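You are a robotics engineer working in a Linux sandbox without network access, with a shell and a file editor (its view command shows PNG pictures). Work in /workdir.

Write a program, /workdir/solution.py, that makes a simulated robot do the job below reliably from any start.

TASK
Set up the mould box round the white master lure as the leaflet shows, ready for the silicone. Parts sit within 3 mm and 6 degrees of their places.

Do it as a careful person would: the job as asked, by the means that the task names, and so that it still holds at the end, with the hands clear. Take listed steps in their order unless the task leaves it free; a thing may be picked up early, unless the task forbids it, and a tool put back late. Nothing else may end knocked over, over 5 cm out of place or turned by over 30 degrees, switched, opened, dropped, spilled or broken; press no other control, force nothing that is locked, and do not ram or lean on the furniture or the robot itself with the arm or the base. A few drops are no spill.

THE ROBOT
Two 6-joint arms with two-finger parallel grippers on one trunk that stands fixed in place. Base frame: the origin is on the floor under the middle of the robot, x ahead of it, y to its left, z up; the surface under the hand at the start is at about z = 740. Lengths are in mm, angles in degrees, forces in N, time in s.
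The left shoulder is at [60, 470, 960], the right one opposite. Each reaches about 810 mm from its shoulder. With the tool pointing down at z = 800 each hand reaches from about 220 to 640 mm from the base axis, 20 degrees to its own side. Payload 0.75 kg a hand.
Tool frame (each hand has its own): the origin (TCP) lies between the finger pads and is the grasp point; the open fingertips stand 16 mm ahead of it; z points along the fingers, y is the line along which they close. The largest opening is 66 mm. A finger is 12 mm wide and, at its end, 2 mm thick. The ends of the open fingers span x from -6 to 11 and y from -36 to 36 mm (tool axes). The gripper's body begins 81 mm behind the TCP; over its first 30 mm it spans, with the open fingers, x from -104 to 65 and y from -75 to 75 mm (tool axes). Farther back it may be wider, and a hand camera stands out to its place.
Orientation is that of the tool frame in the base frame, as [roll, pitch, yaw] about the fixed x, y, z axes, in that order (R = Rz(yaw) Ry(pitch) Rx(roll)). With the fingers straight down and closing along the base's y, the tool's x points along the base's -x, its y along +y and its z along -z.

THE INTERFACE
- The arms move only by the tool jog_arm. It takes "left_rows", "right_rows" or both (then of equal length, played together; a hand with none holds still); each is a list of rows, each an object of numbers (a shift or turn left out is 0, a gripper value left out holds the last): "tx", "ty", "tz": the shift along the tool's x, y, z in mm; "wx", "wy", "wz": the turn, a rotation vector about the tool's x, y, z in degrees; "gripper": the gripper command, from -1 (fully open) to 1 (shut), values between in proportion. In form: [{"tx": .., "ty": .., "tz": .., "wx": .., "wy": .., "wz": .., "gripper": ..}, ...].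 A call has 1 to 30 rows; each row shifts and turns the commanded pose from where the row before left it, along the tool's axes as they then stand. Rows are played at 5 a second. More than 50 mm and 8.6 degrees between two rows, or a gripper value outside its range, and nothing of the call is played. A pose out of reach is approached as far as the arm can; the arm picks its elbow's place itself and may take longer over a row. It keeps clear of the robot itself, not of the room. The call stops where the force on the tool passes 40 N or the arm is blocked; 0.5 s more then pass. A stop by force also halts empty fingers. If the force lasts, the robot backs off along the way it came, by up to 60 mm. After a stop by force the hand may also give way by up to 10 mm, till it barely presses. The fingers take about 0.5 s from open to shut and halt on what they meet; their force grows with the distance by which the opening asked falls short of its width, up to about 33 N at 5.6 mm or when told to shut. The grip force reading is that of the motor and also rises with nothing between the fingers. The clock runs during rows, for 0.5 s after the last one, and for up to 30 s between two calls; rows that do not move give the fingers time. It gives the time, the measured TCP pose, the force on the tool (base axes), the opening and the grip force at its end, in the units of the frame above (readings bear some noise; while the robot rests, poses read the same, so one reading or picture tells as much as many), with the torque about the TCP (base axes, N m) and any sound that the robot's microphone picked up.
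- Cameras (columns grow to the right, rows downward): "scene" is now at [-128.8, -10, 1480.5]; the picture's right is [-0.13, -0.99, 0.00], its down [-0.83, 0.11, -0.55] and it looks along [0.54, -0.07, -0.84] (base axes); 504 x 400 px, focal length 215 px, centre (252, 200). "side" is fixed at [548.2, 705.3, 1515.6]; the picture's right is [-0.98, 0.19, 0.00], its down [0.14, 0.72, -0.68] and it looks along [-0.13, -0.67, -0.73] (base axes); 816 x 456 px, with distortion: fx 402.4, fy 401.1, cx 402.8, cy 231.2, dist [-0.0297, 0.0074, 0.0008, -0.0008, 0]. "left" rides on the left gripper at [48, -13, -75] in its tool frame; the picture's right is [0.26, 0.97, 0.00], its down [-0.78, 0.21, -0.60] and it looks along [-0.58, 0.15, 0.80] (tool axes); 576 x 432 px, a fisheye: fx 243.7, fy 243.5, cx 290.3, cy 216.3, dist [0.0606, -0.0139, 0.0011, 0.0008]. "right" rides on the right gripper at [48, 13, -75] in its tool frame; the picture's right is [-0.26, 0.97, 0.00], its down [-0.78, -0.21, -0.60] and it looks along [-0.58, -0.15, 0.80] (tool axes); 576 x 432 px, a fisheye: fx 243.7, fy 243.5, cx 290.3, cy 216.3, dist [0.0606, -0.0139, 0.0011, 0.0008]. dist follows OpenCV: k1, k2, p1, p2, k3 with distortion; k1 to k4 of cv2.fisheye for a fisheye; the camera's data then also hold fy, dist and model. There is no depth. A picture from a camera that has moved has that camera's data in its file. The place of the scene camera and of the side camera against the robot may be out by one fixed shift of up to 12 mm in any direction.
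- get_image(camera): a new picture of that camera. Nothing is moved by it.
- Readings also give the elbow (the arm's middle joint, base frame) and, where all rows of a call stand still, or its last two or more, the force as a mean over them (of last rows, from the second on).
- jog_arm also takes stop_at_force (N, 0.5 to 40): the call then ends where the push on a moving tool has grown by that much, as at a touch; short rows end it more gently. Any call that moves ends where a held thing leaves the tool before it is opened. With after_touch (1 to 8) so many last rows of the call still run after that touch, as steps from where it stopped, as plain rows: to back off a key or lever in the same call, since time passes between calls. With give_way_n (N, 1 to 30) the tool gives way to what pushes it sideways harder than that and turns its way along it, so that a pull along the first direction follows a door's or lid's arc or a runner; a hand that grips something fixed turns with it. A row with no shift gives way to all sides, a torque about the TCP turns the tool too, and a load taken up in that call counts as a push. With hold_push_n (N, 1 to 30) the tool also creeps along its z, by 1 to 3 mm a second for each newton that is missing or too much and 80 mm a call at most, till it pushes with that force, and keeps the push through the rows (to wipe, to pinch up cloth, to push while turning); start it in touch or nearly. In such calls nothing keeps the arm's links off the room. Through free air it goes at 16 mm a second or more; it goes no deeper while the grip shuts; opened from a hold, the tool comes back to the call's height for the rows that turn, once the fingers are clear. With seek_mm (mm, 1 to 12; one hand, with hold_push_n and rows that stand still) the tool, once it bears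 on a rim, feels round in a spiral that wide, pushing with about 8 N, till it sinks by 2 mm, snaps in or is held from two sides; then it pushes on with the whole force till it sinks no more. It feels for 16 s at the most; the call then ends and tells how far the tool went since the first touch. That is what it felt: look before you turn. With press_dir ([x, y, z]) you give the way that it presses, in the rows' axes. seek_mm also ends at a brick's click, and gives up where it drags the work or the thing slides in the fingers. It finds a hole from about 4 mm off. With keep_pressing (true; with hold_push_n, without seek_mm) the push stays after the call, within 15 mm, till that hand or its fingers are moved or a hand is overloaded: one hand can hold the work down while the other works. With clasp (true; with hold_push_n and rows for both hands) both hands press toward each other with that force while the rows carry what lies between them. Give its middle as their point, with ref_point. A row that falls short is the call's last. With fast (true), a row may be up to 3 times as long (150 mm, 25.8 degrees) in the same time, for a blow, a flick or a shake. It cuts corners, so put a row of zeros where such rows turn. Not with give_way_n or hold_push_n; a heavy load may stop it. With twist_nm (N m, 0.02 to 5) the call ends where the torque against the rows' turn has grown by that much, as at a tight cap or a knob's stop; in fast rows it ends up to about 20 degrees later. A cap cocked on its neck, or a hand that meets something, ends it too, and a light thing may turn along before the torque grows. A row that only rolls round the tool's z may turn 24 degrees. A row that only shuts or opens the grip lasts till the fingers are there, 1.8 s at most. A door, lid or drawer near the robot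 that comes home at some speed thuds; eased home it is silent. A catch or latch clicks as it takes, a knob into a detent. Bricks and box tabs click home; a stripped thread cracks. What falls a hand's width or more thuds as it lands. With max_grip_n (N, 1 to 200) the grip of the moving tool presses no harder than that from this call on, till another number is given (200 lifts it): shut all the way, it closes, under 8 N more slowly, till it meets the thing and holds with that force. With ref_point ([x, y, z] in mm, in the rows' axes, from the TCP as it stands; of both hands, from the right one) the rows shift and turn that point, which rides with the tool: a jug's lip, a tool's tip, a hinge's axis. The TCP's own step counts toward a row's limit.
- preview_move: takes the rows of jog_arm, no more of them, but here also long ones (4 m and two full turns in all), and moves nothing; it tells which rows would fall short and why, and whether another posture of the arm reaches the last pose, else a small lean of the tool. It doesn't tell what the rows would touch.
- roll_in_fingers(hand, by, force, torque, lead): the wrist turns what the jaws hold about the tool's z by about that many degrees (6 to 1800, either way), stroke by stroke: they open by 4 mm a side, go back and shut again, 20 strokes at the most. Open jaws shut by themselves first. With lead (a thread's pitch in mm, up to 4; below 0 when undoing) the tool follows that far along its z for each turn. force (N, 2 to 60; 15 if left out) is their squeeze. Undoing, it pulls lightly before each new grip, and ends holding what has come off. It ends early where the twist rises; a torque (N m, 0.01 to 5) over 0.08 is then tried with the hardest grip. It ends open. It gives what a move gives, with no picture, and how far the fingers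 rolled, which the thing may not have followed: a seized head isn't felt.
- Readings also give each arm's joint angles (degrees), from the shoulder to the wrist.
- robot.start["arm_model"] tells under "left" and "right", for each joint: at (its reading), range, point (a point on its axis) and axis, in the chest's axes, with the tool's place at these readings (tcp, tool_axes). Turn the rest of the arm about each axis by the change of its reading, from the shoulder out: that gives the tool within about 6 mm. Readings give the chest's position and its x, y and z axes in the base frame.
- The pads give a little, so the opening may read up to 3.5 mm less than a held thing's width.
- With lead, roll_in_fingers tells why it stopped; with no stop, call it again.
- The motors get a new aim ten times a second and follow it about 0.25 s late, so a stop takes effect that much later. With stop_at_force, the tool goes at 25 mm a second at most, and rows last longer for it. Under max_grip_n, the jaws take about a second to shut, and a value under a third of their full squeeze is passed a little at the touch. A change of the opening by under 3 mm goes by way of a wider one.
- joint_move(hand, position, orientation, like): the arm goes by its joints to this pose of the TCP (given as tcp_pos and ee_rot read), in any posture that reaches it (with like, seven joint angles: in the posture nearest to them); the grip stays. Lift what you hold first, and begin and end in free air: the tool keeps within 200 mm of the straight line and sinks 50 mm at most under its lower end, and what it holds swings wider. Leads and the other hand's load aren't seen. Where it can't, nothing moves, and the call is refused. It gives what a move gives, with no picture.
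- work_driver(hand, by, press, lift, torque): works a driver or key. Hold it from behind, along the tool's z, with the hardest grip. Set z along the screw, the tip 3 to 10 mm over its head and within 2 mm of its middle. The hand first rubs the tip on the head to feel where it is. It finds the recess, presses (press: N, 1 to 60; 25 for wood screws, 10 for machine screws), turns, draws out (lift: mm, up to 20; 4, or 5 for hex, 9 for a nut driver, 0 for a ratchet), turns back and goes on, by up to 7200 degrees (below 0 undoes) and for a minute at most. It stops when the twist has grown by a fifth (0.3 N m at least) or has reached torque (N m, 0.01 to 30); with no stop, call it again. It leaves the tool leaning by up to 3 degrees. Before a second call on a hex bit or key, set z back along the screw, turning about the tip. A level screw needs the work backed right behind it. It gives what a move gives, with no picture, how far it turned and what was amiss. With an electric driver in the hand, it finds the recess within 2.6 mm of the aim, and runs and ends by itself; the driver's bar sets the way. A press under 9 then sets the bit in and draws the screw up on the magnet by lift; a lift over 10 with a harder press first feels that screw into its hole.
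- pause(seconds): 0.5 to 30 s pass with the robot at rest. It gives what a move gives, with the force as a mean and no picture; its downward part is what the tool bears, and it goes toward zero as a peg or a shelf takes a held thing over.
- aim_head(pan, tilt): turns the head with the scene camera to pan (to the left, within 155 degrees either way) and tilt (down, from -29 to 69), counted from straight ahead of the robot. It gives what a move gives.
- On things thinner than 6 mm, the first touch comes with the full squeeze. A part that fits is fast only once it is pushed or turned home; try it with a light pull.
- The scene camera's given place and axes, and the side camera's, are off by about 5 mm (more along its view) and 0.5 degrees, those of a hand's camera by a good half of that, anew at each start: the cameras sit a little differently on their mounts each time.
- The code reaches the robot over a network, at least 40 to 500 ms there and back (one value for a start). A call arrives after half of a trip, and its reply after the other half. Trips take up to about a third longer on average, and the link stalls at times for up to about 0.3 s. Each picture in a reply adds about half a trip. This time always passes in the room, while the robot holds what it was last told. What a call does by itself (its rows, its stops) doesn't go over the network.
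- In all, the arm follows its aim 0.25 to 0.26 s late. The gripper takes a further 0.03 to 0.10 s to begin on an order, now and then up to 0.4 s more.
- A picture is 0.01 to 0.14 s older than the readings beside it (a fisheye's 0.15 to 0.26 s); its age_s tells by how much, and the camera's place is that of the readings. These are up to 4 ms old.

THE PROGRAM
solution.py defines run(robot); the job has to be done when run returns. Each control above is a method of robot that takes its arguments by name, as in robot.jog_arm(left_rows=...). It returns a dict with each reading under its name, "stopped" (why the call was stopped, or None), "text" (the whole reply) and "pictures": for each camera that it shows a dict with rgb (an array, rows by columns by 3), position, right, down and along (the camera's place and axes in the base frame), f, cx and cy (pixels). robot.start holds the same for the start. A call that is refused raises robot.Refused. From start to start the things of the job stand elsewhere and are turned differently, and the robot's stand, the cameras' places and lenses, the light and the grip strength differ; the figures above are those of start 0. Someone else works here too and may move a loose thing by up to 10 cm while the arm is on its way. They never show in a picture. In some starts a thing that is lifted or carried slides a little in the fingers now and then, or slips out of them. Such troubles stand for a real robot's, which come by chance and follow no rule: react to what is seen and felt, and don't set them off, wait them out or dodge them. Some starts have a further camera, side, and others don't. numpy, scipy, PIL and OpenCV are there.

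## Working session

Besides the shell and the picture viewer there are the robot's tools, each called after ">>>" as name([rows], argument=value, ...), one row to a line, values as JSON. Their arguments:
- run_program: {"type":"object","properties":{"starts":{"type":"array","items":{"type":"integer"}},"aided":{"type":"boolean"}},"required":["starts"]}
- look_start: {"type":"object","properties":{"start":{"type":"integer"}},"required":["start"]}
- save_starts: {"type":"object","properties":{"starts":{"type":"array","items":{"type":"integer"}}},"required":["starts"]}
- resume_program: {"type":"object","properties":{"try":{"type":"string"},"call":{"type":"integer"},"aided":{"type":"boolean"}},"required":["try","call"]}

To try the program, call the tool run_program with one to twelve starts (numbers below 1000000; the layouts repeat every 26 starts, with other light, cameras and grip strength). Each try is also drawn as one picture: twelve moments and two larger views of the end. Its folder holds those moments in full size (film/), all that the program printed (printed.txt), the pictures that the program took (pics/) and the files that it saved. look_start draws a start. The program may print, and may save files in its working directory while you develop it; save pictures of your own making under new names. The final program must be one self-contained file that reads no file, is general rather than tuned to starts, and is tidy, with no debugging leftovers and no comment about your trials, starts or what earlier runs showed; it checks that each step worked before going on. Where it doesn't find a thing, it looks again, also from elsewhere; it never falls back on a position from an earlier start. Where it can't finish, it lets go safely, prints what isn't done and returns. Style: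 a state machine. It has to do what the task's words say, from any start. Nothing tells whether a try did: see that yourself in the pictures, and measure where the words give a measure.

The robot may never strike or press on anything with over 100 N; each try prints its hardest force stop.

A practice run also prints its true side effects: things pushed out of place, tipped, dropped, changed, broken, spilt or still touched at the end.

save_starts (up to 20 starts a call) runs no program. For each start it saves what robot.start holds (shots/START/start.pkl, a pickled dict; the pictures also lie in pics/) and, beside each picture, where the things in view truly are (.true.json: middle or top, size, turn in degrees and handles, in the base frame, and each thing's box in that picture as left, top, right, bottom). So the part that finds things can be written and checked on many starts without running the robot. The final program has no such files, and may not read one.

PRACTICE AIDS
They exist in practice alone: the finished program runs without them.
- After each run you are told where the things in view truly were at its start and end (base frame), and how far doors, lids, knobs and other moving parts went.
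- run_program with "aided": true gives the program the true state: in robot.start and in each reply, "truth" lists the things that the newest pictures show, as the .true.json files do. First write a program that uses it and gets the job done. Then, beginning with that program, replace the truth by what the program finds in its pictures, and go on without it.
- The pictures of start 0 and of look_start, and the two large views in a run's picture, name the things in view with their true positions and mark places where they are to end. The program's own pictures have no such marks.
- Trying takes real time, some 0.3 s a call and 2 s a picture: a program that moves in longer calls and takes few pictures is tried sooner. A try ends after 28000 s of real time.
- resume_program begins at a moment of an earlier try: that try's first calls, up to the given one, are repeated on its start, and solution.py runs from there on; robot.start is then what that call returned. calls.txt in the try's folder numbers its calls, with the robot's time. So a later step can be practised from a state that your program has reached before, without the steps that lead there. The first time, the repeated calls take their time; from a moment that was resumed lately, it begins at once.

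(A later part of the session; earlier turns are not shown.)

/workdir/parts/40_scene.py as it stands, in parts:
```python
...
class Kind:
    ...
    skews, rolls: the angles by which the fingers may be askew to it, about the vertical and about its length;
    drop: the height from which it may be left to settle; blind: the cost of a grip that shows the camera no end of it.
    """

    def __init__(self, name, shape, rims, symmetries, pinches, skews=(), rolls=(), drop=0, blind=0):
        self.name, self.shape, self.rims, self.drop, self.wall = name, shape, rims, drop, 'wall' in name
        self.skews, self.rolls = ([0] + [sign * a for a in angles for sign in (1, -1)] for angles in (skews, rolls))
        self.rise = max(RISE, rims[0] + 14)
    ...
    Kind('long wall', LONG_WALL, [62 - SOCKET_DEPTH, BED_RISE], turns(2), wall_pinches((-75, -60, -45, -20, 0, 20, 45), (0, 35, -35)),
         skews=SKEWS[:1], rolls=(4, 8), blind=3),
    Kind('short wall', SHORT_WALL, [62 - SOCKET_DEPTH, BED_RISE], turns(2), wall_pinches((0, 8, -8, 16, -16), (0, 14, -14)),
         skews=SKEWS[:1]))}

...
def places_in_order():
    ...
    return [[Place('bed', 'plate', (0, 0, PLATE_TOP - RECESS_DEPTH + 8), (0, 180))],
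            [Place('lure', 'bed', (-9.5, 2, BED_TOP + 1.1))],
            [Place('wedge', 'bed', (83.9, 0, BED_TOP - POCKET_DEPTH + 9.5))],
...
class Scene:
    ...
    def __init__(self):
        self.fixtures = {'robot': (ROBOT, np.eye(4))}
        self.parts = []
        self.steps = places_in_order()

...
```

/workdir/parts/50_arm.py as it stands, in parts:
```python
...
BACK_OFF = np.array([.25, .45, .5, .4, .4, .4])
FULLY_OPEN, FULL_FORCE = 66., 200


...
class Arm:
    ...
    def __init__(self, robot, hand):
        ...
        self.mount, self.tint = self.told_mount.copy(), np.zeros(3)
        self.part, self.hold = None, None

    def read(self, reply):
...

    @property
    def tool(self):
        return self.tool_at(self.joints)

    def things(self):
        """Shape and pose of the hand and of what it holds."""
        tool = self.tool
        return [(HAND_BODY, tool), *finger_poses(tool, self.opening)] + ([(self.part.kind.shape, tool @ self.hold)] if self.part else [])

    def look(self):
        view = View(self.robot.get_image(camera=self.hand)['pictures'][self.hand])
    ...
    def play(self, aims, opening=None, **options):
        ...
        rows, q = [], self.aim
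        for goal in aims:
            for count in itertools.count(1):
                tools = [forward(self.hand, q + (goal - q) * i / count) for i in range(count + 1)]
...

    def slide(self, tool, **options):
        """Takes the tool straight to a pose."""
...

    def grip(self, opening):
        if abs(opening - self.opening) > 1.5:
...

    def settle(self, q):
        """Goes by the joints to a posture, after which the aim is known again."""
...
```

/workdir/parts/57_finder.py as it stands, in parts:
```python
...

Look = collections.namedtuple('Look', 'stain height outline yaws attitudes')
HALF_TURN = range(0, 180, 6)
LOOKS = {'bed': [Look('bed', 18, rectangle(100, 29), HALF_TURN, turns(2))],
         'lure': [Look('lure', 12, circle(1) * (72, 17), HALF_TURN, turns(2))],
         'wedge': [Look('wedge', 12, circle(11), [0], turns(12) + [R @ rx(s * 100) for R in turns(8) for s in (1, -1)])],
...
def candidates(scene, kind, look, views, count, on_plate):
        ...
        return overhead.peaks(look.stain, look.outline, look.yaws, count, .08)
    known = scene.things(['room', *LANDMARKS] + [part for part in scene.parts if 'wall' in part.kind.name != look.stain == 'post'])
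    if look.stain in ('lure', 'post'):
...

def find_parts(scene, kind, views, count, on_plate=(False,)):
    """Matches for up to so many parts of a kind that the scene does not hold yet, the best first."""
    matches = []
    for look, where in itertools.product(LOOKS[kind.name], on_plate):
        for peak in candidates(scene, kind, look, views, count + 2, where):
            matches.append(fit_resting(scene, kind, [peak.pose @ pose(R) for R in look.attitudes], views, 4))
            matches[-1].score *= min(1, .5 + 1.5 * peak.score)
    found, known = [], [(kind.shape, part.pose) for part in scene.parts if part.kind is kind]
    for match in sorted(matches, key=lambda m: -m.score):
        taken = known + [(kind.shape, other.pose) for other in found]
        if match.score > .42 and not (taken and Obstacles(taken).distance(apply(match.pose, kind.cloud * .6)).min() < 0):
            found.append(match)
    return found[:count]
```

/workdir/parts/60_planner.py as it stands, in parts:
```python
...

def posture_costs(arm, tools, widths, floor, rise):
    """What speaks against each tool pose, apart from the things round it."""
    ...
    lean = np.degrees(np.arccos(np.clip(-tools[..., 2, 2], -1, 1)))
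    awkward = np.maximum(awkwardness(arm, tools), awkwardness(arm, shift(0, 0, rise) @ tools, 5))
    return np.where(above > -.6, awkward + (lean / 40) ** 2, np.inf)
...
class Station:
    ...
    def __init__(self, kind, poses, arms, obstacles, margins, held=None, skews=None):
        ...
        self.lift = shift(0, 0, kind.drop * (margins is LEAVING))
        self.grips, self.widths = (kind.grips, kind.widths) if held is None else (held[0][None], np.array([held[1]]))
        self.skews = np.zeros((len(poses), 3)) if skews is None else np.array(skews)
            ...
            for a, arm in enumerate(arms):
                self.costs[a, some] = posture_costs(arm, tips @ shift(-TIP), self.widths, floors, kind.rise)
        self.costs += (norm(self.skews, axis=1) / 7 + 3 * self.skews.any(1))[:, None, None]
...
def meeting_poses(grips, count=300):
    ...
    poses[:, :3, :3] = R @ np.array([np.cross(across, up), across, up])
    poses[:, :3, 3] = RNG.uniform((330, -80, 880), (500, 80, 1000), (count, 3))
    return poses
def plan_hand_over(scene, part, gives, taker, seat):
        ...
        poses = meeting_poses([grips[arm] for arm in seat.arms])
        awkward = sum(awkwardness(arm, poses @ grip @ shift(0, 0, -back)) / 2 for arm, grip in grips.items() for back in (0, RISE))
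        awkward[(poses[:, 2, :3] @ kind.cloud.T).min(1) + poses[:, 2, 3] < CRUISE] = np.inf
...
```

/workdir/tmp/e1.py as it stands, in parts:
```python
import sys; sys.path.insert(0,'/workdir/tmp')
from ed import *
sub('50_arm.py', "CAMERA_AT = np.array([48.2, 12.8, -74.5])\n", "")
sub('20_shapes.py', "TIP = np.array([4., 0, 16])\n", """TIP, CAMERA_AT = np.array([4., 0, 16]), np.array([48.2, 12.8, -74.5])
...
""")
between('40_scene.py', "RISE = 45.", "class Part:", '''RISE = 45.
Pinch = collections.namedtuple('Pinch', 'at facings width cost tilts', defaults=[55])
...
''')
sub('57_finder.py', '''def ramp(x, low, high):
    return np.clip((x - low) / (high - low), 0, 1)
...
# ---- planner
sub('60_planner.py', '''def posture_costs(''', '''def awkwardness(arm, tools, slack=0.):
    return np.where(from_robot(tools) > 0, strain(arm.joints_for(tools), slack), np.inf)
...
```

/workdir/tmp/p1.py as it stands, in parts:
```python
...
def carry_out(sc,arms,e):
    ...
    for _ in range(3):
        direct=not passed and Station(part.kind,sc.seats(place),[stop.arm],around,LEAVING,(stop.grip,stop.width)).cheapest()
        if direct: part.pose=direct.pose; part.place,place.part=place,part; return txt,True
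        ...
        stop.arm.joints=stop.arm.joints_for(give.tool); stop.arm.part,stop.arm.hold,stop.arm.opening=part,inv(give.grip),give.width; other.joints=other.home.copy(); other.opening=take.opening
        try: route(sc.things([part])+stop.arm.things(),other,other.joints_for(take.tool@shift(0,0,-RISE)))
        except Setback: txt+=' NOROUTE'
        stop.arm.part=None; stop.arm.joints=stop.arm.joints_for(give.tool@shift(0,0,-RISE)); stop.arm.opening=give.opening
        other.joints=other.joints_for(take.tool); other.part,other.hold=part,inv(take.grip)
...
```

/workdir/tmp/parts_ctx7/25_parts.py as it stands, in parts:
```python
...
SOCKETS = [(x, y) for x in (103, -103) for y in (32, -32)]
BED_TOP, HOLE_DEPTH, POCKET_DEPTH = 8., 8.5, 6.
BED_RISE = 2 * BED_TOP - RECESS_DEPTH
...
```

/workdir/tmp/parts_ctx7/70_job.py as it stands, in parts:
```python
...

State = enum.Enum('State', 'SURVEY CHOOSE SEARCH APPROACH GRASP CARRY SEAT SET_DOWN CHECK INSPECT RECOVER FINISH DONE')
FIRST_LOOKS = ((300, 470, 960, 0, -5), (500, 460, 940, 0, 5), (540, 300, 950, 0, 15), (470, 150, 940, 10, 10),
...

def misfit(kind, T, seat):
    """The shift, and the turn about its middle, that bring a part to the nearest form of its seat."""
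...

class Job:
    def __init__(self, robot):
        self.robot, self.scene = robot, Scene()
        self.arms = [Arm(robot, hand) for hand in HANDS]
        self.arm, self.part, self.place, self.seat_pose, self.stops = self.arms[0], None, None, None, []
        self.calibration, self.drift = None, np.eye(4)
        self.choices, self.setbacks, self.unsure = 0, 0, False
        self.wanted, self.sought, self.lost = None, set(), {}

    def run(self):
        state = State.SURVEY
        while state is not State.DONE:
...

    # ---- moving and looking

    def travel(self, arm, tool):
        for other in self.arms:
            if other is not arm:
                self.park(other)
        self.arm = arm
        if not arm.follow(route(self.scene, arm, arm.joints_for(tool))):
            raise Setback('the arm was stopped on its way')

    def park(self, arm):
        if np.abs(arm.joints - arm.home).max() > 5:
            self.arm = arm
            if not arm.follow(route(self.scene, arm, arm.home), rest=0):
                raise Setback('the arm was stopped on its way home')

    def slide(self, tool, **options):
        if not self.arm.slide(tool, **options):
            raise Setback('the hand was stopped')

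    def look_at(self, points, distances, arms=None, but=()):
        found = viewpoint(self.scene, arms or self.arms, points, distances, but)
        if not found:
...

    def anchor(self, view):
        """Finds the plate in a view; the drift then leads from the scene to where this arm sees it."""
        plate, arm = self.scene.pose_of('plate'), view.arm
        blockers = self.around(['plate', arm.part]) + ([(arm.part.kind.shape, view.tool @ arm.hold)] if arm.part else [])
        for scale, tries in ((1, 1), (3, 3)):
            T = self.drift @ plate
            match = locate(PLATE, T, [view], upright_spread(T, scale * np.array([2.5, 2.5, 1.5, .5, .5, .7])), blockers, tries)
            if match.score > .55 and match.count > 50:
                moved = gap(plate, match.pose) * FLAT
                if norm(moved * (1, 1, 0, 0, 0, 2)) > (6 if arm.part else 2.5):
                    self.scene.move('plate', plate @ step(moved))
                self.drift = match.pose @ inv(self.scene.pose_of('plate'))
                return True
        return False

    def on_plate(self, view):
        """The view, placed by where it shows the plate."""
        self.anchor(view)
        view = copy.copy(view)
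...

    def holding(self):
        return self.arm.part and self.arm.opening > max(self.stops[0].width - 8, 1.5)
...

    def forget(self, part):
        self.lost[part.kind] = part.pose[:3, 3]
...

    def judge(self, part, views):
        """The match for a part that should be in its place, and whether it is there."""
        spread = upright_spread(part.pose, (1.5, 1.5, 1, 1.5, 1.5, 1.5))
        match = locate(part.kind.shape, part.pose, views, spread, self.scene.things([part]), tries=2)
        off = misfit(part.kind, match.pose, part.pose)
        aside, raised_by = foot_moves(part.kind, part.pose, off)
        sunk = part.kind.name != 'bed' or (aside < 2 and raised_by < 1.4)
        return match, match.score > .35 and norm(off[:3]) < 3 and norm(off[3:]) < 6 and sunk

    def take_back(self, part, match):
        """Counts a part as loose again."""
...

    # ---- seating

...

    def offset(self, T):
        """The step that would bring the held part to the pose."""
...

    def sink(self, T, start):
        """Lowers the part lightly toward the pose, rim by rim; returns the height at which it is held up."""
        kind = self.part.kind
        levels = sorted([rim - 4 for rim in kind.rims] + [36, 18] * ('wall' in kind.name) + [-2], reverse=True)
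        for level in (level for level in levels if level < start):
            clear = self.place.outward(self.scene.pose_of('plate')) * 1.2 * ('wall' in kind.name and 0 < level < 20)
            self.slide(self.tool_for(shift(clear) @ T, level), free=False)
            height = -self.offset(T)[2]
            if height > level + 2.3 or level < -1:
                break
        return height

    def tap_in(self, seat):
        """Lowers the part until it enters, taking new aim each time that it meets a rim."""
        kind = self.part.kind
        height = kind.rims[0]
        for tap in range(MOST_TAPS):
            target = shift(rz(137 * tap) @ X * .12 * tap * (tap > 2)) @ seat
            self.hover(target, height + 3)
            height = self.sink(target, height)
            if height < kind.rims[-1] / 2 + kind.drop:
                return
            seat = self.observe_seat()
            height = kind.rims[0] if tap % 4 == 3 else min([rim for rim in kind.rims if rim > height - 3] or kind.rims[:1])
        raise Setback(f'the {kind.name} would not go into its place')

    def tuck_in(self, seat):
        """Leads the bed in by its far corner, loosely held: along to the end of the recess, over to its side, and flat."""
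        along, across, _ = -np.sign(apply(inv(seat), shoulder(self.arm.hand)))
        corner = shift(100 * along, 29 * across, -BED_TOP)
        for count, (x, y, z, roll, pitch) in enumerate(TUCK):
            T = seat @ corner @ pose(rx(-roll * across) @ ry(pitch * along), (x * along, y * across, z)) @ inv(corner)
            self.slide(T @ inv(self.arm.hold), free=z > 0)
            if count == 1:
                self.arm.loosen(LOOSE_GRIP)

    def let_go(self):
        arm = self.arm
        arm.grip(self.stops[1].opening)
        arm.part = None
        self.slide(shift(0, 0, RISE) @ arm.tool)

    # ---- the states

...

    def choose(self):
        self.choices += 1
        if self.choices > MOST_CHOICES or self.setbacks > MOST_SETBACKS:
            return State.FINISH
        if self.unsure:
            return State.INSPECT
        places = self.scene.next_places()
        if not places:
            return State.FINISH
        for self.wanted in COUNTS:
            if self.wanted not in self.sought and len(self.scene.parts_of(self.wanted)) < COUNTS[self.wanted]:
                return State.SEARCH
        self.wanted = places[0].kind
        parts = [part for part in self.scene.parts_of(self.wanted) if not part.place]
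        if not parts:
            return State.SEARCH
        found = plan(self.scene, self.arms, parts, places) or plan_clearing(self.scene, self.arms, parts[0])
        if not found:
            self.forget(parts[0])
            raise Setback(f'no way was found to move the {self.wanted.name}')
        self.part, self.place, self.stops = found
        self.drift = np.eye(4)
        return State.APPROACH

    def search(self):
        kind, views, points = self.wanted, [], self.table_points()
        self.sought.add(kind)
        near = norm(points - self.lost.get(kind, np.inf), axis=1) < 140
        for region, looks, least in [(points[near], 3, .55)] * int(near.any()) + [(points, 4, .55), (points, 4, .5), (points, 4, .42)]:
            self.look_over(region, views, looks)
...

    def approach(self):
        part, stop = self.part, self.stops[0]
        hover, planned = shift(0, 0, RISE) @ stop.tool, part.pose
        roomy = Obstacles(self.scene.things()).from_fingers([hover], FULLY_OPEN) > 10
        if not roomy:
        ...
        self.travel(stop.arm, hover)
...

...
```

```bash
cd /workdir && cat > tmp/e2.py <<'EOF'
import sys; sys.path.insert(0,'/workdir/tmp')
from ed import *
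# ---- arm
sub('50_arm.py', "        self.part, self.hold = None, None\n", "        self.part, self.width, self.hold, self.gripped = None, 0., None, None\n")
sub('50_arm.py', "FULLY_OPEN, FULL_FORCE = 66., 200\n", "HIGHEST_AIMS = np.array([180, 69.8, 180, 180, 180, 180])\nFULLY_OPEN, FULL_FORCE = 66., 200\n")
sub('50_arm.py', "        for goal in aims:\n", "        for goal in np.minimum(aims, HIGHEST_AIMS):\n")
sub('50_arm.py', '''    def things(self):''', '''    @property
    def holding(self):
        return bool(self.part) and self.opening > max(self.width - 8, 1.5)

    def things(self):''')
between('50_arm.py', "    def grip(self, opening):", "    def settle(", '''    def grip(self, opening, force=FULL_FORCE):
        if abs(opening - self.opening) > 1.5:
            self.play([self.aim] * 3, opening, max_grip_n=force)

''')
# ---- planner
sub('60_planner.py', '''    def tool(self):
        return self.pose @ self.grip @ at_tip(self.askew)
''', '''    def tool(self):
        return self.pose @ self.grip @ at_tip(self.askew)


def drawn_back(arm, tools):
    """The two poses by which a hand leaves a meeting with the other: back along its fingers, then off to its own side."""
    back = tools @ shift(0, 0, -RISE)
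    return back, shift(0, -80 * HANDS[arm.hand], 0) @ back
''')
sub('60_planner.py', "sum(awkwardness(arm, poses @ grip @ shift(0, 0, -back)) / 2 for arm, grip in grips.items() for back in (0, RISE))",
    "sum(awkwardness(arm, tools) / 3 for arm, grip in grips.items() for tools in (poses @ grip, *drawn_back(arm, poses @ grip)))")
sub('60_planner.py', "(330, -80, 880), (500, 80, 1000)", "(330, -100, 860), (500, 100, 980)")
sub('60_planner.py', "def posture_costs(arm, tools, widths, floor, rise):", "def posture_costs(arm, kind, tools, widths, floor):")
sub('60_planner.py', "awkwardness(arm, shift(0, 0, rise) @ tools, 5))", "awkwardness(arm, shift(0, 0, kind.rise) @ tools @ pitched, 5))")
sub('60_planner.py', "    awkward = np.maximum(awkwardness", "    pitched = at_tip(np.r_[0, 0, 0, 0, -kind.pitch, 0])\n    awkward = np.maximum(awkwardness")
sub('60_planner.py', "posture_costs(arm, tips @ shift(-TIP), self.widths, floors, kind.rise)", "posture_costs(arm, kind, tips @ shift(-TIP), self.widths, floors)")
sub('40_scene.py', "    drop: the height from which it may be left to settle; blind: the cost of a grip that shows the camera no end of it.\n",
    "    drop: the height from which it may be left to settle; pitch: the angle at which it is fed in, one corner first;\n    blind: the cost of a grip that shows the camera no end of it.\n")
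sub('40_scene.py', "drop=0, blind=0):\n        self.name, self.shape, self.rims, self.drop, self.wall = name, shape, rims, drop, 'wall' in name\n",
    "drop=0, pitch=0, blind=0):\n        self.name, self.shape, self.rims, self.drop, self.pitch, self.wall = name, shape, rims, drop, pitch, 'wall' in name\n")
sub('40_scene.py', "rolls=(4, 8), blind=3)", "rolls=(4, 8), pitch=3.2, blind=3)")
sub('40_scene.py', "         skews=SKEWS[:1]))}", "         skews=SKEWS[:1], pitch=10))}")
# ---- finder
sub('57_finder.py', "'wall' in part.kind.name != look.stain == 'post'", "part.kind.wall and look.stain == 'post'") if False else None
between('57_finder.py', "def find_parts(", None, '''def find_parts(scene, kind, views, count, on_plate=(False,)):
    """Matches for up to so many parts of a kind that the scene does not hold yet, the best first."""
    matches = []
    for look, where in itertools.product(LOOKS[kind.name], on_plate):
        for peak in candidates(scene, kind, look, views, count + 2, where):
            for attitudes in [look.attitudes] + [look.fallen] * bool(look.fallen and kind in scene.dropped):
                matches.append(fit_resting(scene, kind, [peak.pose @ pose(R) for R in attitudes], views, 4))
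                matches[-1].score *= min(1, .5 + 1.5 * peak.score)
    found, known = [], [(kind.shape, part.pose) for part in scene.parts if part.kind is kind]
    for match in sorted(matches, key=lambda m: -m.score):
        taken = known + [(kind.shape, other.pose) for other in found]
        if match.score > .42 and not (taken and Obstacles(taken).distance(apply(match.pose, kind.cloud * .6)).min() < 0):
            found.append(match)
    return found[:count]


def relocate(scene, part, views, doubt):
    """A closer fit of a known part; where that is poor, the part is sought afresh round its place, in any attitude."""
    match = refit(scene, part, views, doubt)
    if match.score < .7:
        rest = copy.copy(scene)
        rest.parts = [other for other in scene.parts if other is not part]
        for other in find_parts(rest, part.kind, views, 2, (False, True)):
            if norm(other.pose[:3, 3] - part.pose[:3, 3]) < 60 and merit(other) > merit(match) + .08:
                return other
    return match


''')
sub('57_finder.py', "'stain height outline yaws attitudes')", "'stain height outline yaws attitudes fallen', defaults=[()])")
sub('57_finder.py', "circle(1) * (72, 17), HALF_TURN, turns(2))]", "circle(1) * (72, 17), HALF_TURN, turns(2), BELLY_UP)]")
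sub('40_scene.py', "        self.parts = []\n", "        self.parts, self.dropped = [], set()\n")
EOF
python3 tmp/e2.py; grep -n "'wall' in" parts/*.py; python3 - <<'EOF'
s=open('/workdir/parts/70_job.py').read()
head=s[:s.index('State = enum')]
helpers=s[s.index('def misfit('):s.index('class Job:')]
def block(a,b): return s[s.index(a):s.index(b)]
new=head+'''State = enum.Enum('State', 'SURVEY CHOOSE SEARCH APPROACH GRASP CARRY HAND_OVER SEAT SET_DOWN CHECK ALIGN INSPECT RECOVER FINISH DONE')
FIRST_LOOKS = ((300, 470, 960, 0, -5), (500, 460, 940, 0, 5), (540, 300, 950, 0, 15), (470, 150, 940, 10, 10),
               (330, 170, 950, 10, -5), (390, 320, 940, 0, -5))
COUNTS = collections.Counter(place.kind for places in places_in_order() for place in places)
MOST_CHOICES, MOST_SETBACKS, MOST_TAPS, MOST_CARRIES, MOST_ALIGNINGS = 120, 24, 10, 4, 4
LOOSE_GRIP, LIGHT_GRIP = 2, 8
FIRM, SLIDING = (1, .5, 1, 1, 1.5, 1), (4, .5, 5, 1, 10, 1)
# The bed's way into its recess: x, y and z of its leading corner from the seat, then its roll and pitch.
TUCK = ((-3.5, -3.5, 5, 4, 2), (-3.5, -3.5, -3, 4, 2), (3.5, -3.5, -5, 4, 1), (3.5, 3, -5, 3, 0), (3, 3, -5, 0, 0))
# A wall's way into its grooves: x of its leading corner from the seat, z from the post's top, and the share of its pitch.
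FEED = ((4.5, 4, 1), (4.5, -5.5, 1), (-4, -5.5, 1), (-4, -6.5, 0), (0, -8, 0))


'''+helpers+'''class Job:
    def __init__(self, robot):
        self.robot, self.scene = robot, Scene()
        self.arms = [Arm(robot, hand) for hand in HANDS]
        self.arm, self.calibration, self.drift = self.arms[0], None, np.eye(4)
        self.part, self.place, self.take, self.spot, self.passed = None, None, None, None, False
        self.leave, self.seat_pose, self.astray = None, None, 0.
        self.choices, self.setbacks, self.carries, self.alignings = 0, 0, 0, 0
        self.unsure, self.doubted, self.wanted, self.sought, self.lost = False, [], None, set(), {}

'''+block('    def run(self):','    # ---- moving and looking')+'''    # ---- moving and looking

    def other(self, arm):
        return self.arms[arm is self.arms[0]]

    def in_way(self, arm):
        """Everything that the arm could run into."""
        other = self.other(arm)
        return self.scene.things([arm.part, other.part]) + other.things()

    def go(self, arm, goal, **options):
        self.arm = arm
        if not arm.follow(route(self.in_way(arm), arm, goal), **options):
            raise Setback('the arm was stopped on its way')

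    def travel(self, arm, tool):
        other = self.other(arm)
        if not other.part and np.abs(other.joints - other.home).max() > 5:
            self.go(other, other.home, rest=0)
        self.go(arm, arm.joints_for(tool))

'''+block('    def slide(self','    def anchor(self')+'''    def anchor(self, view):
        """Finds the plate in a view; the drift then leads from the scene to where this arm sees it."""
        plate, arm, (shape, seated) = self.scene.pose_of('plate'), view.arm, self.scene.assembly()
        blockers = self.around(['plate', arm.part, *seated]) + ([(arm.part.kind.shape, view.tool @ arm.hold)] if arm.part else [])
        T, match = self.drift @ plate, Match(plate)
        for scale, tries in ((1, 1), (1, 2), (3, 3)):
            if match.score < .8:
                spread = upright_spread(T, scale * np.array([2.5, 2.5, 1.5, .5, .5, .7]))
                match = max(match, locate(shape, T, [view], spread, blockers, tries), key=merit)
        if match.score < .55 or match.count < 50:
            return False
        moved = gap(plate, match.pose) * FLAT
        if norm(moved * (1, 1, 0, 0, 0, 2)) > (6 if arm.part else 2.5):
            self.scene.move('plate', plate @ step(moved))
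        self.drift = match.pose @ inv(self.scene.pose_of('plate'))
        return True

'''+block('    def on_plate(self','    def holding(self')+block('    def forget(self','    def judge(self')+'''    def judge(self, part, views):
        """The match for a part that should be in its place, and whether it is there."""
        sigmas = (3, 1, .5, 3, 1, 1) if part.kind.name == 'lure' else (1.5, 1.5, 1, 1.5, 1.5, 1.5)
        match = locate(part.kind.shape, part.pose, views, spread_about(part.pose, part.pose, sigmas), self.scene.things([part]), tries=3)
        off = misfit(part.kind, match.pose, part.pose)
        aside, raised_by = foot_moves(part.kind, part.pose, off)
        sunk = part.kind.name != 'bed' or (aside < 2 and raised_by < 1.4)
        return match, match.score > .35 and norm(off[:3]) < 3 and norm(off[3:]) < 6 and sunk

'''+block('    def take_back(self','    # ---- seating')+'''    # ---- gripping

    def come_up(self, stop, way):
        """Brings the open hand in front of its grip, back along the given way, and takes a view."""
        arm, hover = stop.arm, shift(way * RISE) @ stop.tool
        roomy = Obstacles(self.in_way(arm)).from_fingers([hover], FULLY_OPEN) > 10
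        if not roomy:
            arm.grip(stop.opening)
        self.travel(arm, hover)
        arm.grip(FULLY_OPEN if roomy else stop.opening)
        return arm.look()

    def close_on(self, stop, way):
        """Goes the rest of the way and grips; returns how the part may now lie in the fingers, or nothing if they missed it."""
        arm, part = stop.arm, self.part
        arm.grip(stop.opening)
        for distance in (30, 16, 5, 0):
            self.slide(shift(way * distance) @ stop.tool, free=distance > 5)
        blockers = self.scene.things([part]) + self.other(arm).things()[:3]
        match = locate(part.kind.shape, stop.pose, [arm.look()], upright_spread(stop.pose, (1.5, 1.5, .5, .5, .5, 1)), blockers)
        seen = (match.pose if match.score > .4 else stop.pose) @ inv(stop.pose) @ stop.tool
        for opening in (0, min(FULLY_OPEN, stop.width + 10), 0) if stop.askew.any() else (0,):
            arm.grip(opening)
        if not max(stop.width - 6, 1.5) < arm.opening < min(stop.width + 5 + norm(stop.askew) / 2, FULLY_OPEN - 1):
            return []
        off = at_tip(gap(arm.tool @ shift(TIP), seen @ shift(TIP)) * (1, 0, 1, 0, 1, 0))
        holds = [off @ at_tip(-stop.askew * share) @ inv(stop.grip) for share in np.linspace(0, 1, 1 + int(norm(stop.askew) / 4))]
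        arm.part, arm.width, arm.hold, arm.gripped, part.on = part, stop.width, holds[0], holds[0], None
        return holds

    def fit_hold(self, view, hold, sigmas, tries=2):
        T, part = view.tool @ hold, self.arm.part
        return locate(part.kind.shape, T, [view], spread_about(T, view.tool @ shift(TIP), sigmas), self.around([part]), tries)

    def check_hold(self, view):
        """Measures how the part lies in the fingers; it counts as having slid only where the picture plainly says so."""
        arm = self.arm
        if not arm.holding:
            raise Setback('the part is no longer in the fingers')
        firm = self.fit_hold(view, arm.gripped, FIRM)
        pivots = (0,) if firm.score > .55 else (0, 20, -20, 45, -45)
        slid = max((self.fit_hold(view, at_tip(np.r_[0, 0, 0, 0, pivot, 0]) @ arm.gripped, SLIDING, 4) for pivot in pivots), key=merit)
        if slid.score > firm.score + .2 + 2 / (firm.count + 1) and slid.count > firm.count / 2:
            arm.hold = arm.gripped = inv(view.tool) @ slid.pose
        elif firm.score > .3:
            arm.hold = inv(view.tool) @ firm.pose

    def let_go(self):
        arm = self.arm
        arm.grip(self.leave.opening)
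        arm.part = None
        self.slide(shift(0, 0, RISE) @ arm.tool)

    def withdraw(self, arm):
        """Takes the empty hand away from the other one."""
        for tool in drawn_back(arm, arm.tool):
            arm.slide(tool)

    # ---- seating

    def observe_seat(self):
        view = self.arm.look()
        self.check_hold(view)
        self.anchor(view)
        return self.drift @ self.scene.base_of(self.place) @ self.seat_pose

'''+block('    def offset(self','    def sink(self')+'''    def sink(self, T, start):
        """Lowers the part lightly toward the pose, rim by rim, until it is held up."""
        kind = self.part.kind
        levels = sorted([rim - 4 for rim in kind.rims] + [36, 27, 18] * kind.wall + [-2], reverse=True)
        for level in (level for level in levels if level < start):
            clear = self.place.outward(self.scene.pose_of('plate')) * 1.2 * (kind.wall and 0 < level < 20)
            self.slide(self.tool_for(shift(clear) @ T, level), free=False)
            if kind.wall and level > 0:
                self.check_hold(self.arm.look())
            if -self.offset(T)[2] > level + 2.3 + kind.wall:
                break

    def feed_in(self, seat):
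        """Leads a wall's near corner down beside its post and into the groove, then its far corner likewise."""
        kind, arm = self.part.kind, self.arm
        corner = shift(kind.cloud[:, 0].min(), 0, kind.cloud[:, 2].min() + 5)
        for x, z, share in FEED:
            T = seat @ corner @ pose(ry(-kind.pitch * share), (x, 0, kind.rims[0] + z)) @ inv(corner)
            for _ in range(3 if z < 0 and x * (share - .5) > 0 else 1):
                self.slide(T @ inv(arm.hold), free=z > 0)
                ends = apply(inv(T) @ arm.tool @ arm.hold, corner[:3, 3] * [(1, 1, 1), (-1, 1, 1)])
                if abs(ends[1 - share, 1]) < .9:
                    break
        return kind.rims[0] + z

    def tap_in(self, seat):
        """Lowers the part until it enters, taking new aim each time that it meets a rim."""
        kind, stands = self.part.kind, []
        height = kind.rims[0]
        for tap in range(MOST_TAPS):
            if norm((inv(at_tip(np.zeros(6))) is None) or gap(shift(TIP), self.arm.hold @ self.leave.grip @ shift(TIP))) > 10:
                raise Setback(f'the {kind.name} has slid in the fingers')
            target = shift(rz(137 * tap) @ X * .15 * tap * (tap > 2)) @ seat
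            if kind.wall and height == kind.rims[0]:
                self.slide(self.tool_for(target, height + 5))
                height = self.feed_in(target)
            else:
                self.hover(target, height + 3)
            self.sink(target, height)
            seat = self.observe_seat()
            height = -self.offset(seat)[2]
            stands += [height] * int(height < kind.rims[-1] - 1.5)
            if height < kind.rims[-1] / (2 + 2 * kind.wall) + kind.drop or len(stands) > 2 and np.ptp(stands[-3:]) < 1.5:
                return
            height = kind.rims[0] if tap % 4 == 3 else min([rim for rim in kind.rims if rim > height - 3] or kind.rims[:1])
        self.place = None
        raise Setback(f'the {kind.name} would not go into its place')

'''.replace("norm((inv(at_tip(np.zeros(6))) is None) or gap(","norm(gap(")+block('    def tuck_in(self','    def let_go(self').replace("self.arm.loosen(LOOSE_GRIP)","self.arm.grip(0, LOOSE_GRIP)")+block('    # ---- the states','    def choose(self')+'''    def choose(self):
        self.choices += 1
        if self.choices > MOST_CHOICES or self.setbacks > MOST_SETBACKS:
            return State.FINISH
        if self.doubted:
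            self.part = self.doubted.pop()
            self.place = self.part.place
            return State.CHECK
        if self.unsure:
            return State.INSPECT
        places = self.scene.next_places()
        if not places:
            return State.FINISH
        for self.wanted in COUNTS:
            if self.wanted not in self.sought and len(self.scene.parts_of(self.wanted)) < COUNTS[self.wanted]:
                return State.SEARCH
        self.wanted = places[0].kind
        parts = [part for part in self.scene.parts_of(self.wanted) if not part.place]
        if not parts:
            return State.SEARCH
        errand = plan(self.scene, self.arms, parts, places) or plan_clearing(self.scene, self.arms, parts[0])
        if not errand:
            self.forget(parts[0])
            raise Setback(f'no way was found to move the {self.wanted.name}')
        self.part, self.place, self.take, self.spot, self.passed = errand
        self.drift, self.carries = np.eye(4), 0
        return State.APPROACH

'''+block('    def search(self','    def approach(self')+'''    def approach(self):
        part, planned, view = self.part, self.part.pose, self.come_up(self.take, Z)
        match = relocate(self.scene, part, [view], 1.2 if part.on == 'walls board' and follow_board(self.scene, part.on, view) else 3.5)
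        if match.score < (.5 if part.kind.wall else .4):
            self.forget(part)
            print(f'The {part.kind.name} is not where it was.')
            return State.CHOOSE
        moved = misfit(part.kind, planned, match.pose)
        part.pose = nudge(planned, moved)
        self.take = self.take._replace(pose=part.pose @ inv(planned) @ self.take.pose)
        return State.GRASP if norm(moved[:3]) < 7 and norm(moved[3:]) < 12 else State.CHOOSE

    def grasp(self):
        arm, holds = self.arm, self.close_on(self.take, Z)
        if not holds:
            self.forget(self.part)
            raise Setback(f'the {self.part.kind.name} was not gripped')
        self.slide(shift(0, 0, RISE) @ arm.tool)
        view = arm.look()
        if len(holds) > 1:
            arm.gripped = inv(view.tool) @ max((self.fit_hold(view, hold, (1, 1, 1, 1.5, 1.5, 1.5)) for hold in holds), key=merit).pose
        self.check_hold(view)
        return State.CARRY

    def carry(self):
        """Takes the part to its seat if the hand can; else to the other hand or to a spot on the table."""
        arm, part, kind = self.arm, self.part, self.part.kind
        around, held = Obstacles(self.scene.things([part])), Stop(arm, None, inv(arm.hold), None, arm.width, None)
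        self.carries += 1
        if self.place and self.spot is None and self.carries <= MOST_CARRIES:
            seats = self.scene.seats(self.place)
            self.leave = not self.passed and Station(kind, seats, [arm], around, LEAVING, held).cheapest()
            if self.leave:
                self.travel(arm, shift(0, 0, kind.rise) @ self.leave.tool)
                return State.SEAT
            if self.passed or kind.wall:
                seat = Station(kind, seats, self.arms, around, LEAVING)
                _, _, self.leave, take = plan_hand_over(self.scene, part, [(0, held)], self.other(arm), seat)
                if take:
                    self.travel(arm, self.leave.tool)
                    self.take = take
                    return State.HAND_OVER
        self.leave = self.spot is not None and Station(kind, [self.spot], [arm], around, LEAVING, held).cheapest()
        self.leave = self.leave or Station(kind, free_spots(self.scene, part), [arm], around, LEAVING, held).cheapest()
        if not self.leave:
            raise Setback(f'there is no spot for the {kind.name}')
        self.travel(arm, shift(0, 0, RISE) @ self.leave.tool)
        return State.SET_DOWN

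    def hand_over(self):
        giver, kind = self.arm, self.part.kind
        self.check_hold(giver.look())
        take = self.take._replace(pose=giver.tool @ giver.hold @ inv(self.leave.pose) @ self.take.pose)
        way = -take.tool[:3, 2]
        self.travel(take.arm, drawn_back(take.arm, take.tool)[1])
        view = self.come_up(take, way)
        match = locate(kind.shape, take.pose, [view], upright_spread(take.pose, (2.5, 2.5, 2.5, 1, 1, 1)), giver.things()[:3], 4)
        if match.score < .4 or not self.close_on(take._replace(pose=match.pose), way):
            raise Setback(f'the other hand did not get hold of the {kind.name}')
        giver.grip(self.leave.opening)
        giver.part, self.passed = None, False
        self.withdraw(giver)
        self.check_hold(take.arm.look())
        return State.CARRY

    def seat(self):
        part = self.part
        self.seat_pose = inv(self.scene.base_of(self.place)) @ self.leave.pose
        self.slide(self.tool_for(self.observe_seat(), part.kind.rims[0] + 9))
        (self.tuck_in if part.kind.name == 'bed' else self.tap_in)(self.observe_seat())
        part.pose, part.on = self.scene.base_of(self.place) @ self.seat_pose, 'plate'
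        self.let_go()
        return State.CHECK

    def set_down(self):
        arm, spot = self.arm, self.leave.pose
        self.check_hold(arm.look())
        for height in (16, 5, -2):
            self.slide(self.tool_for(spot, height), free=height > 5)
        self.part.pose, self.place = shift(-self.offset(spot)[:2], 0) @ spot, None
        self.let_go()
        return State.CHECK

    def check(self):
        part, place, kind, view = self.part, self.place, self.part.kind, self.arm.look()
        if not place:
            match = relocate(self.scene, part, [view], 3)
            if match.score < (.5 if kind.wall else .4):
                self.forget(part)
                raise Setback(f'the {kind.name} did not stay where it was set down')
            part.pose = match.pose
            return State.CHOOSE
        match, seated = self.judge(part, [self.on_plate(view)])
        if not seated or part.place or kind.name == 'lure':
            view = self.look_at(apply(part.pose, kind.cloud), np.array([120, 160]) + kind.shape.radius / 2, but=[part])
            match, seated = self.judge(part, [self.on_plate(view)])
        self.astray = gap(part.pose, match.pose)[0]
        if kind.name == 'lure' and match.score > .5 and 1.6 < abs(self.astray) < 9 and self.alignings < MOST_ALIGNINGS:
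            return State.ALIGN
        if not seated:
            self.take_back(part, match)
            raise Setback(f'the {kind.name} does not sit in its place')
        if kind.name == 'bed' and not part.place:
            part.pose = part.pose @ step(gap(part.pose, match.pose) * FLAT / 2)
        newly, part.place, place.part = not part.place, place, part
        self.unsure = self.unsure or newly and not self.scene.next_places()
        return State.CHOOSE

    def align(self):
        """Slides the lure along its cavity, held lightly just above the bed."""
        part, seat = self.part, self.part.pose
        stop = Station(part.kind, [seat], self.arms, Obstacles(self.scene.things([part])), LEAVING).cheapest()
        self.alignings += 1 if stop else MOST_ALIGNINGS
        if stop:
            self.anchor(self.come_up(stop, Z))
            arm, along = stop.arm, seat[:3, 0] * self.astray
            over = apply(inv(seat) @ stop.tool, FINGER_CLOUD)[:, 2].min() + LURE_RISE
            arm.grip(stop.opening)
            for height in (20, 6, 0):
                self.slide(shift(along + Z * (height - over)) @ self.drift @ stop.tool, free=height > 5)
            arm.grip(0, LIGHT_GRIP)
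            self.slide(shift(-along) @ arm.tool, free=False)
            self.leave = stop
            self.let_go()
        return State.CHECK

    def inspect(self):
        placed, views = [part for part in self.scene.parts if part.place], []
        self.look_over(apply(self.scene.pose_of('plate'), PLATE.creases[::8, :3]), views, 2, (190, 250), ['plate', *placed])
        self.drift = np.eye(4)
        if not any(self.anchor(view) for view in views):
            self.look_over(self.table_points(), views, 4)
            find_plate(self.scene, views)
            raise Setback('the plate is not where it was')
        views = [self.on_plate(view) for view in views]
        self.unsure, self.doubted = False, [part for part in placed if not self.judge(part, views)[1]]
        return State.CHOOSE

    def recover(self):
        if 'room' not in self.scene.fixtures:
            return State.SURVEY
        meeting = norm(self.arms[0].tool[:3, 3] - self.arms[1].tool[:3, 3]) < 200
        for arm in self.arms:
            if arm.part and not arm.holding:
                arm.part.pose = arm.tool @ arm.hold
                self.scene.dropped.add(arm.part.kind)
                self.forget(arm.part)
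                arm.part = None
            if not arm.part and (meeting or arm is self.arm):
                arm.grip(min(FULLY_OPEN, arm.opening + 8))
                if meeting:
                    self.withdraw(arm)
        arm = self.arm = next((arm for arm in self.arms if arm.part), self.arm)
        arm.slide(arm.tool_at(raised(arm, arm.joints, CRUISE)))
        arm.settle(arm.joints)
        self.spot = None
        return State.CARRY if arm.part else State.CHOOSE

'''+s[s.index('    def finish(self'):]
open('/workdir/parts/70_job.py','w').write(new)
import sys; sys.path.insert(0,'/workdir/tmp')
from ed import *
sub('60_planner.py','(held[0][None], np.array([held[1]]))','(held.grip[None], np.array([held.width]))')
sub('40_scene.py','BED_TOP + 1.1','BED_TOP + LURE_RISE')
sub('25_parts.py','BED_TOP, HOLE_DEPTH, POCKET_DEPTH = 8., 8.5, 6.','BED_TOP, HOLE_DEPTH, POCKET_DEPTH, LURE_RISE = 8., 8.5, 6., 1.1')
EOF
sed -i 's/(stop.grip,stop.width)).cheapest/stop).cheapest/; s/other.joints_for(take.tool@shift(0,0,-RISE)))/other.joints_for(drawn_back(other,take.tool)[1]))/; s/joints_for(give.tool@shift(0,0,-RISE))/joints_for(drawn_back(stop.arm,give.tool)[1])/' tmp/p1.py; ./build.sh final; python3 -m pyflakes solution.py 2>/dev/null | head; sed -n '/def feed_in/,/def tuck_in/p' parts/70_job.py
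```

```text
parts/40_scene.py:17:        self.name, self.shape, self.rims, self.drop, self.pitch, self.wall = name, shape, rims, drop, pitch, 'wall' in name
parts/57_finder.py:206:    known = scene.things(['room', *LANDMARKS] + [part for part in scene.parts if 'wall' in part.kind.name != look.stain == 'post'])
parts/70_job.py:201:        levels = sorted([rim - 4 for rim in kind.rims] + [36, 18] * ('wall' in kind.name) + [-2], reverse=True)
parts/70_job.py:203:            clear = self.place.outward(self.scene.pose_of('plate')) * 1.2 * ('wall' in kind.name and 0 < level < 20)
2180 solution.py
    def feed_in(self, seat):
        """Leads a wall's near corner down beside its post and into the groove, then its far corner likewise."""
        kind, arm = self.part.kind, self.arm
        corner = shift(kind.cloud[:, 0].min(), 0, kind.cloud[:, 2].min() + 5)
        for x, z, share in FEED:
            T = seat @ corner @ pose(ry(-kind.pitch * share), (x, 0, kind.rims[0] + z)) @ inv(corner)
            for _ in range(3 if z < 0 and x * (share - .5) > 0 else 1):
                self.slide(T @ inv(arm.hold), free=z > 0)
                ends = apply(inv(T) @ arm.tool @ arm.hold, corner[:3, 3] * [(1, 1, 1), (-1, 1, 1)])
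                if abs(ends[1 - share, 1]) < .9:
                    break
        return kind.rims[0] + z

    def tap_in(self, seat):
        """Lowers the part until it enters, taking new aim each time that it meets a rim."""
        kind, stands = self.part.kind, []
        height = kind.rims[0]
        for tap in range(MOST_TAPS):
            if norm(gap(shift(TIP), self.arm.hold @ self.leave.grip @ shift(TIP))) > 10:
                raise Setback(f'the {kind.name} has slid in the fingers')
            target = shift(rz(137 * tap) @ X * .15 * tap * (tap > 2)) @ seat
            if kind.wall and height == kind.rims[0]:
                self.slide(self.tool_for(target, height + 5))
                height = self.feed_in(target)
            else:
                self.hover(target, height + 3)
            self.sink(target, height)
            seat = self.observe_seat()
            height = -self.offset(seat)[2]
            stands += [height] * int(height < kind.rims[-1] - 1.5)
            if height < kind.rims[-1] / (2 + 2 * kind.wall) + kind.drop or len(stands) > 2 and np.ptp(stands[-3:]) < 1.5:
                return
            height = kind.rims[0] if tap % 4 == 3 else min([rim for rim in kind.rims if rim > height - 3] or kind.rims[:1])
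        self.place = None
        raise Setback(f'the {kind.name} would not go into its place')

    def tuck_in(self, seat):
```

```bash
cd /workdir && cat build.sh && wc -l parts/*.py
```

```text
#!/bin/bash
cd /workdir; if [ "$1" = final ]; then cat parts/[0-8]*.py > solution.py; else cat parts/[0-9]*.py > solution.py; echo "DEV.update($1)" >> solution.py; fi; python3 -m py_compile solution.py && wc -l solution.py
   169 parts/10_math.py
   156 parts/20_shapes.py
   104 parts/25_parts.py
   173 parts/30_vision.py
   220 parts/40_scene.py
   163 parts/50_arm.py
    73 parts/55_calibration.py
   242 parts/57_finder.py
   318 parts/60_planner.py
   562 parts/70_job.py
    90 parts/90_dev.py
  2270 total
```

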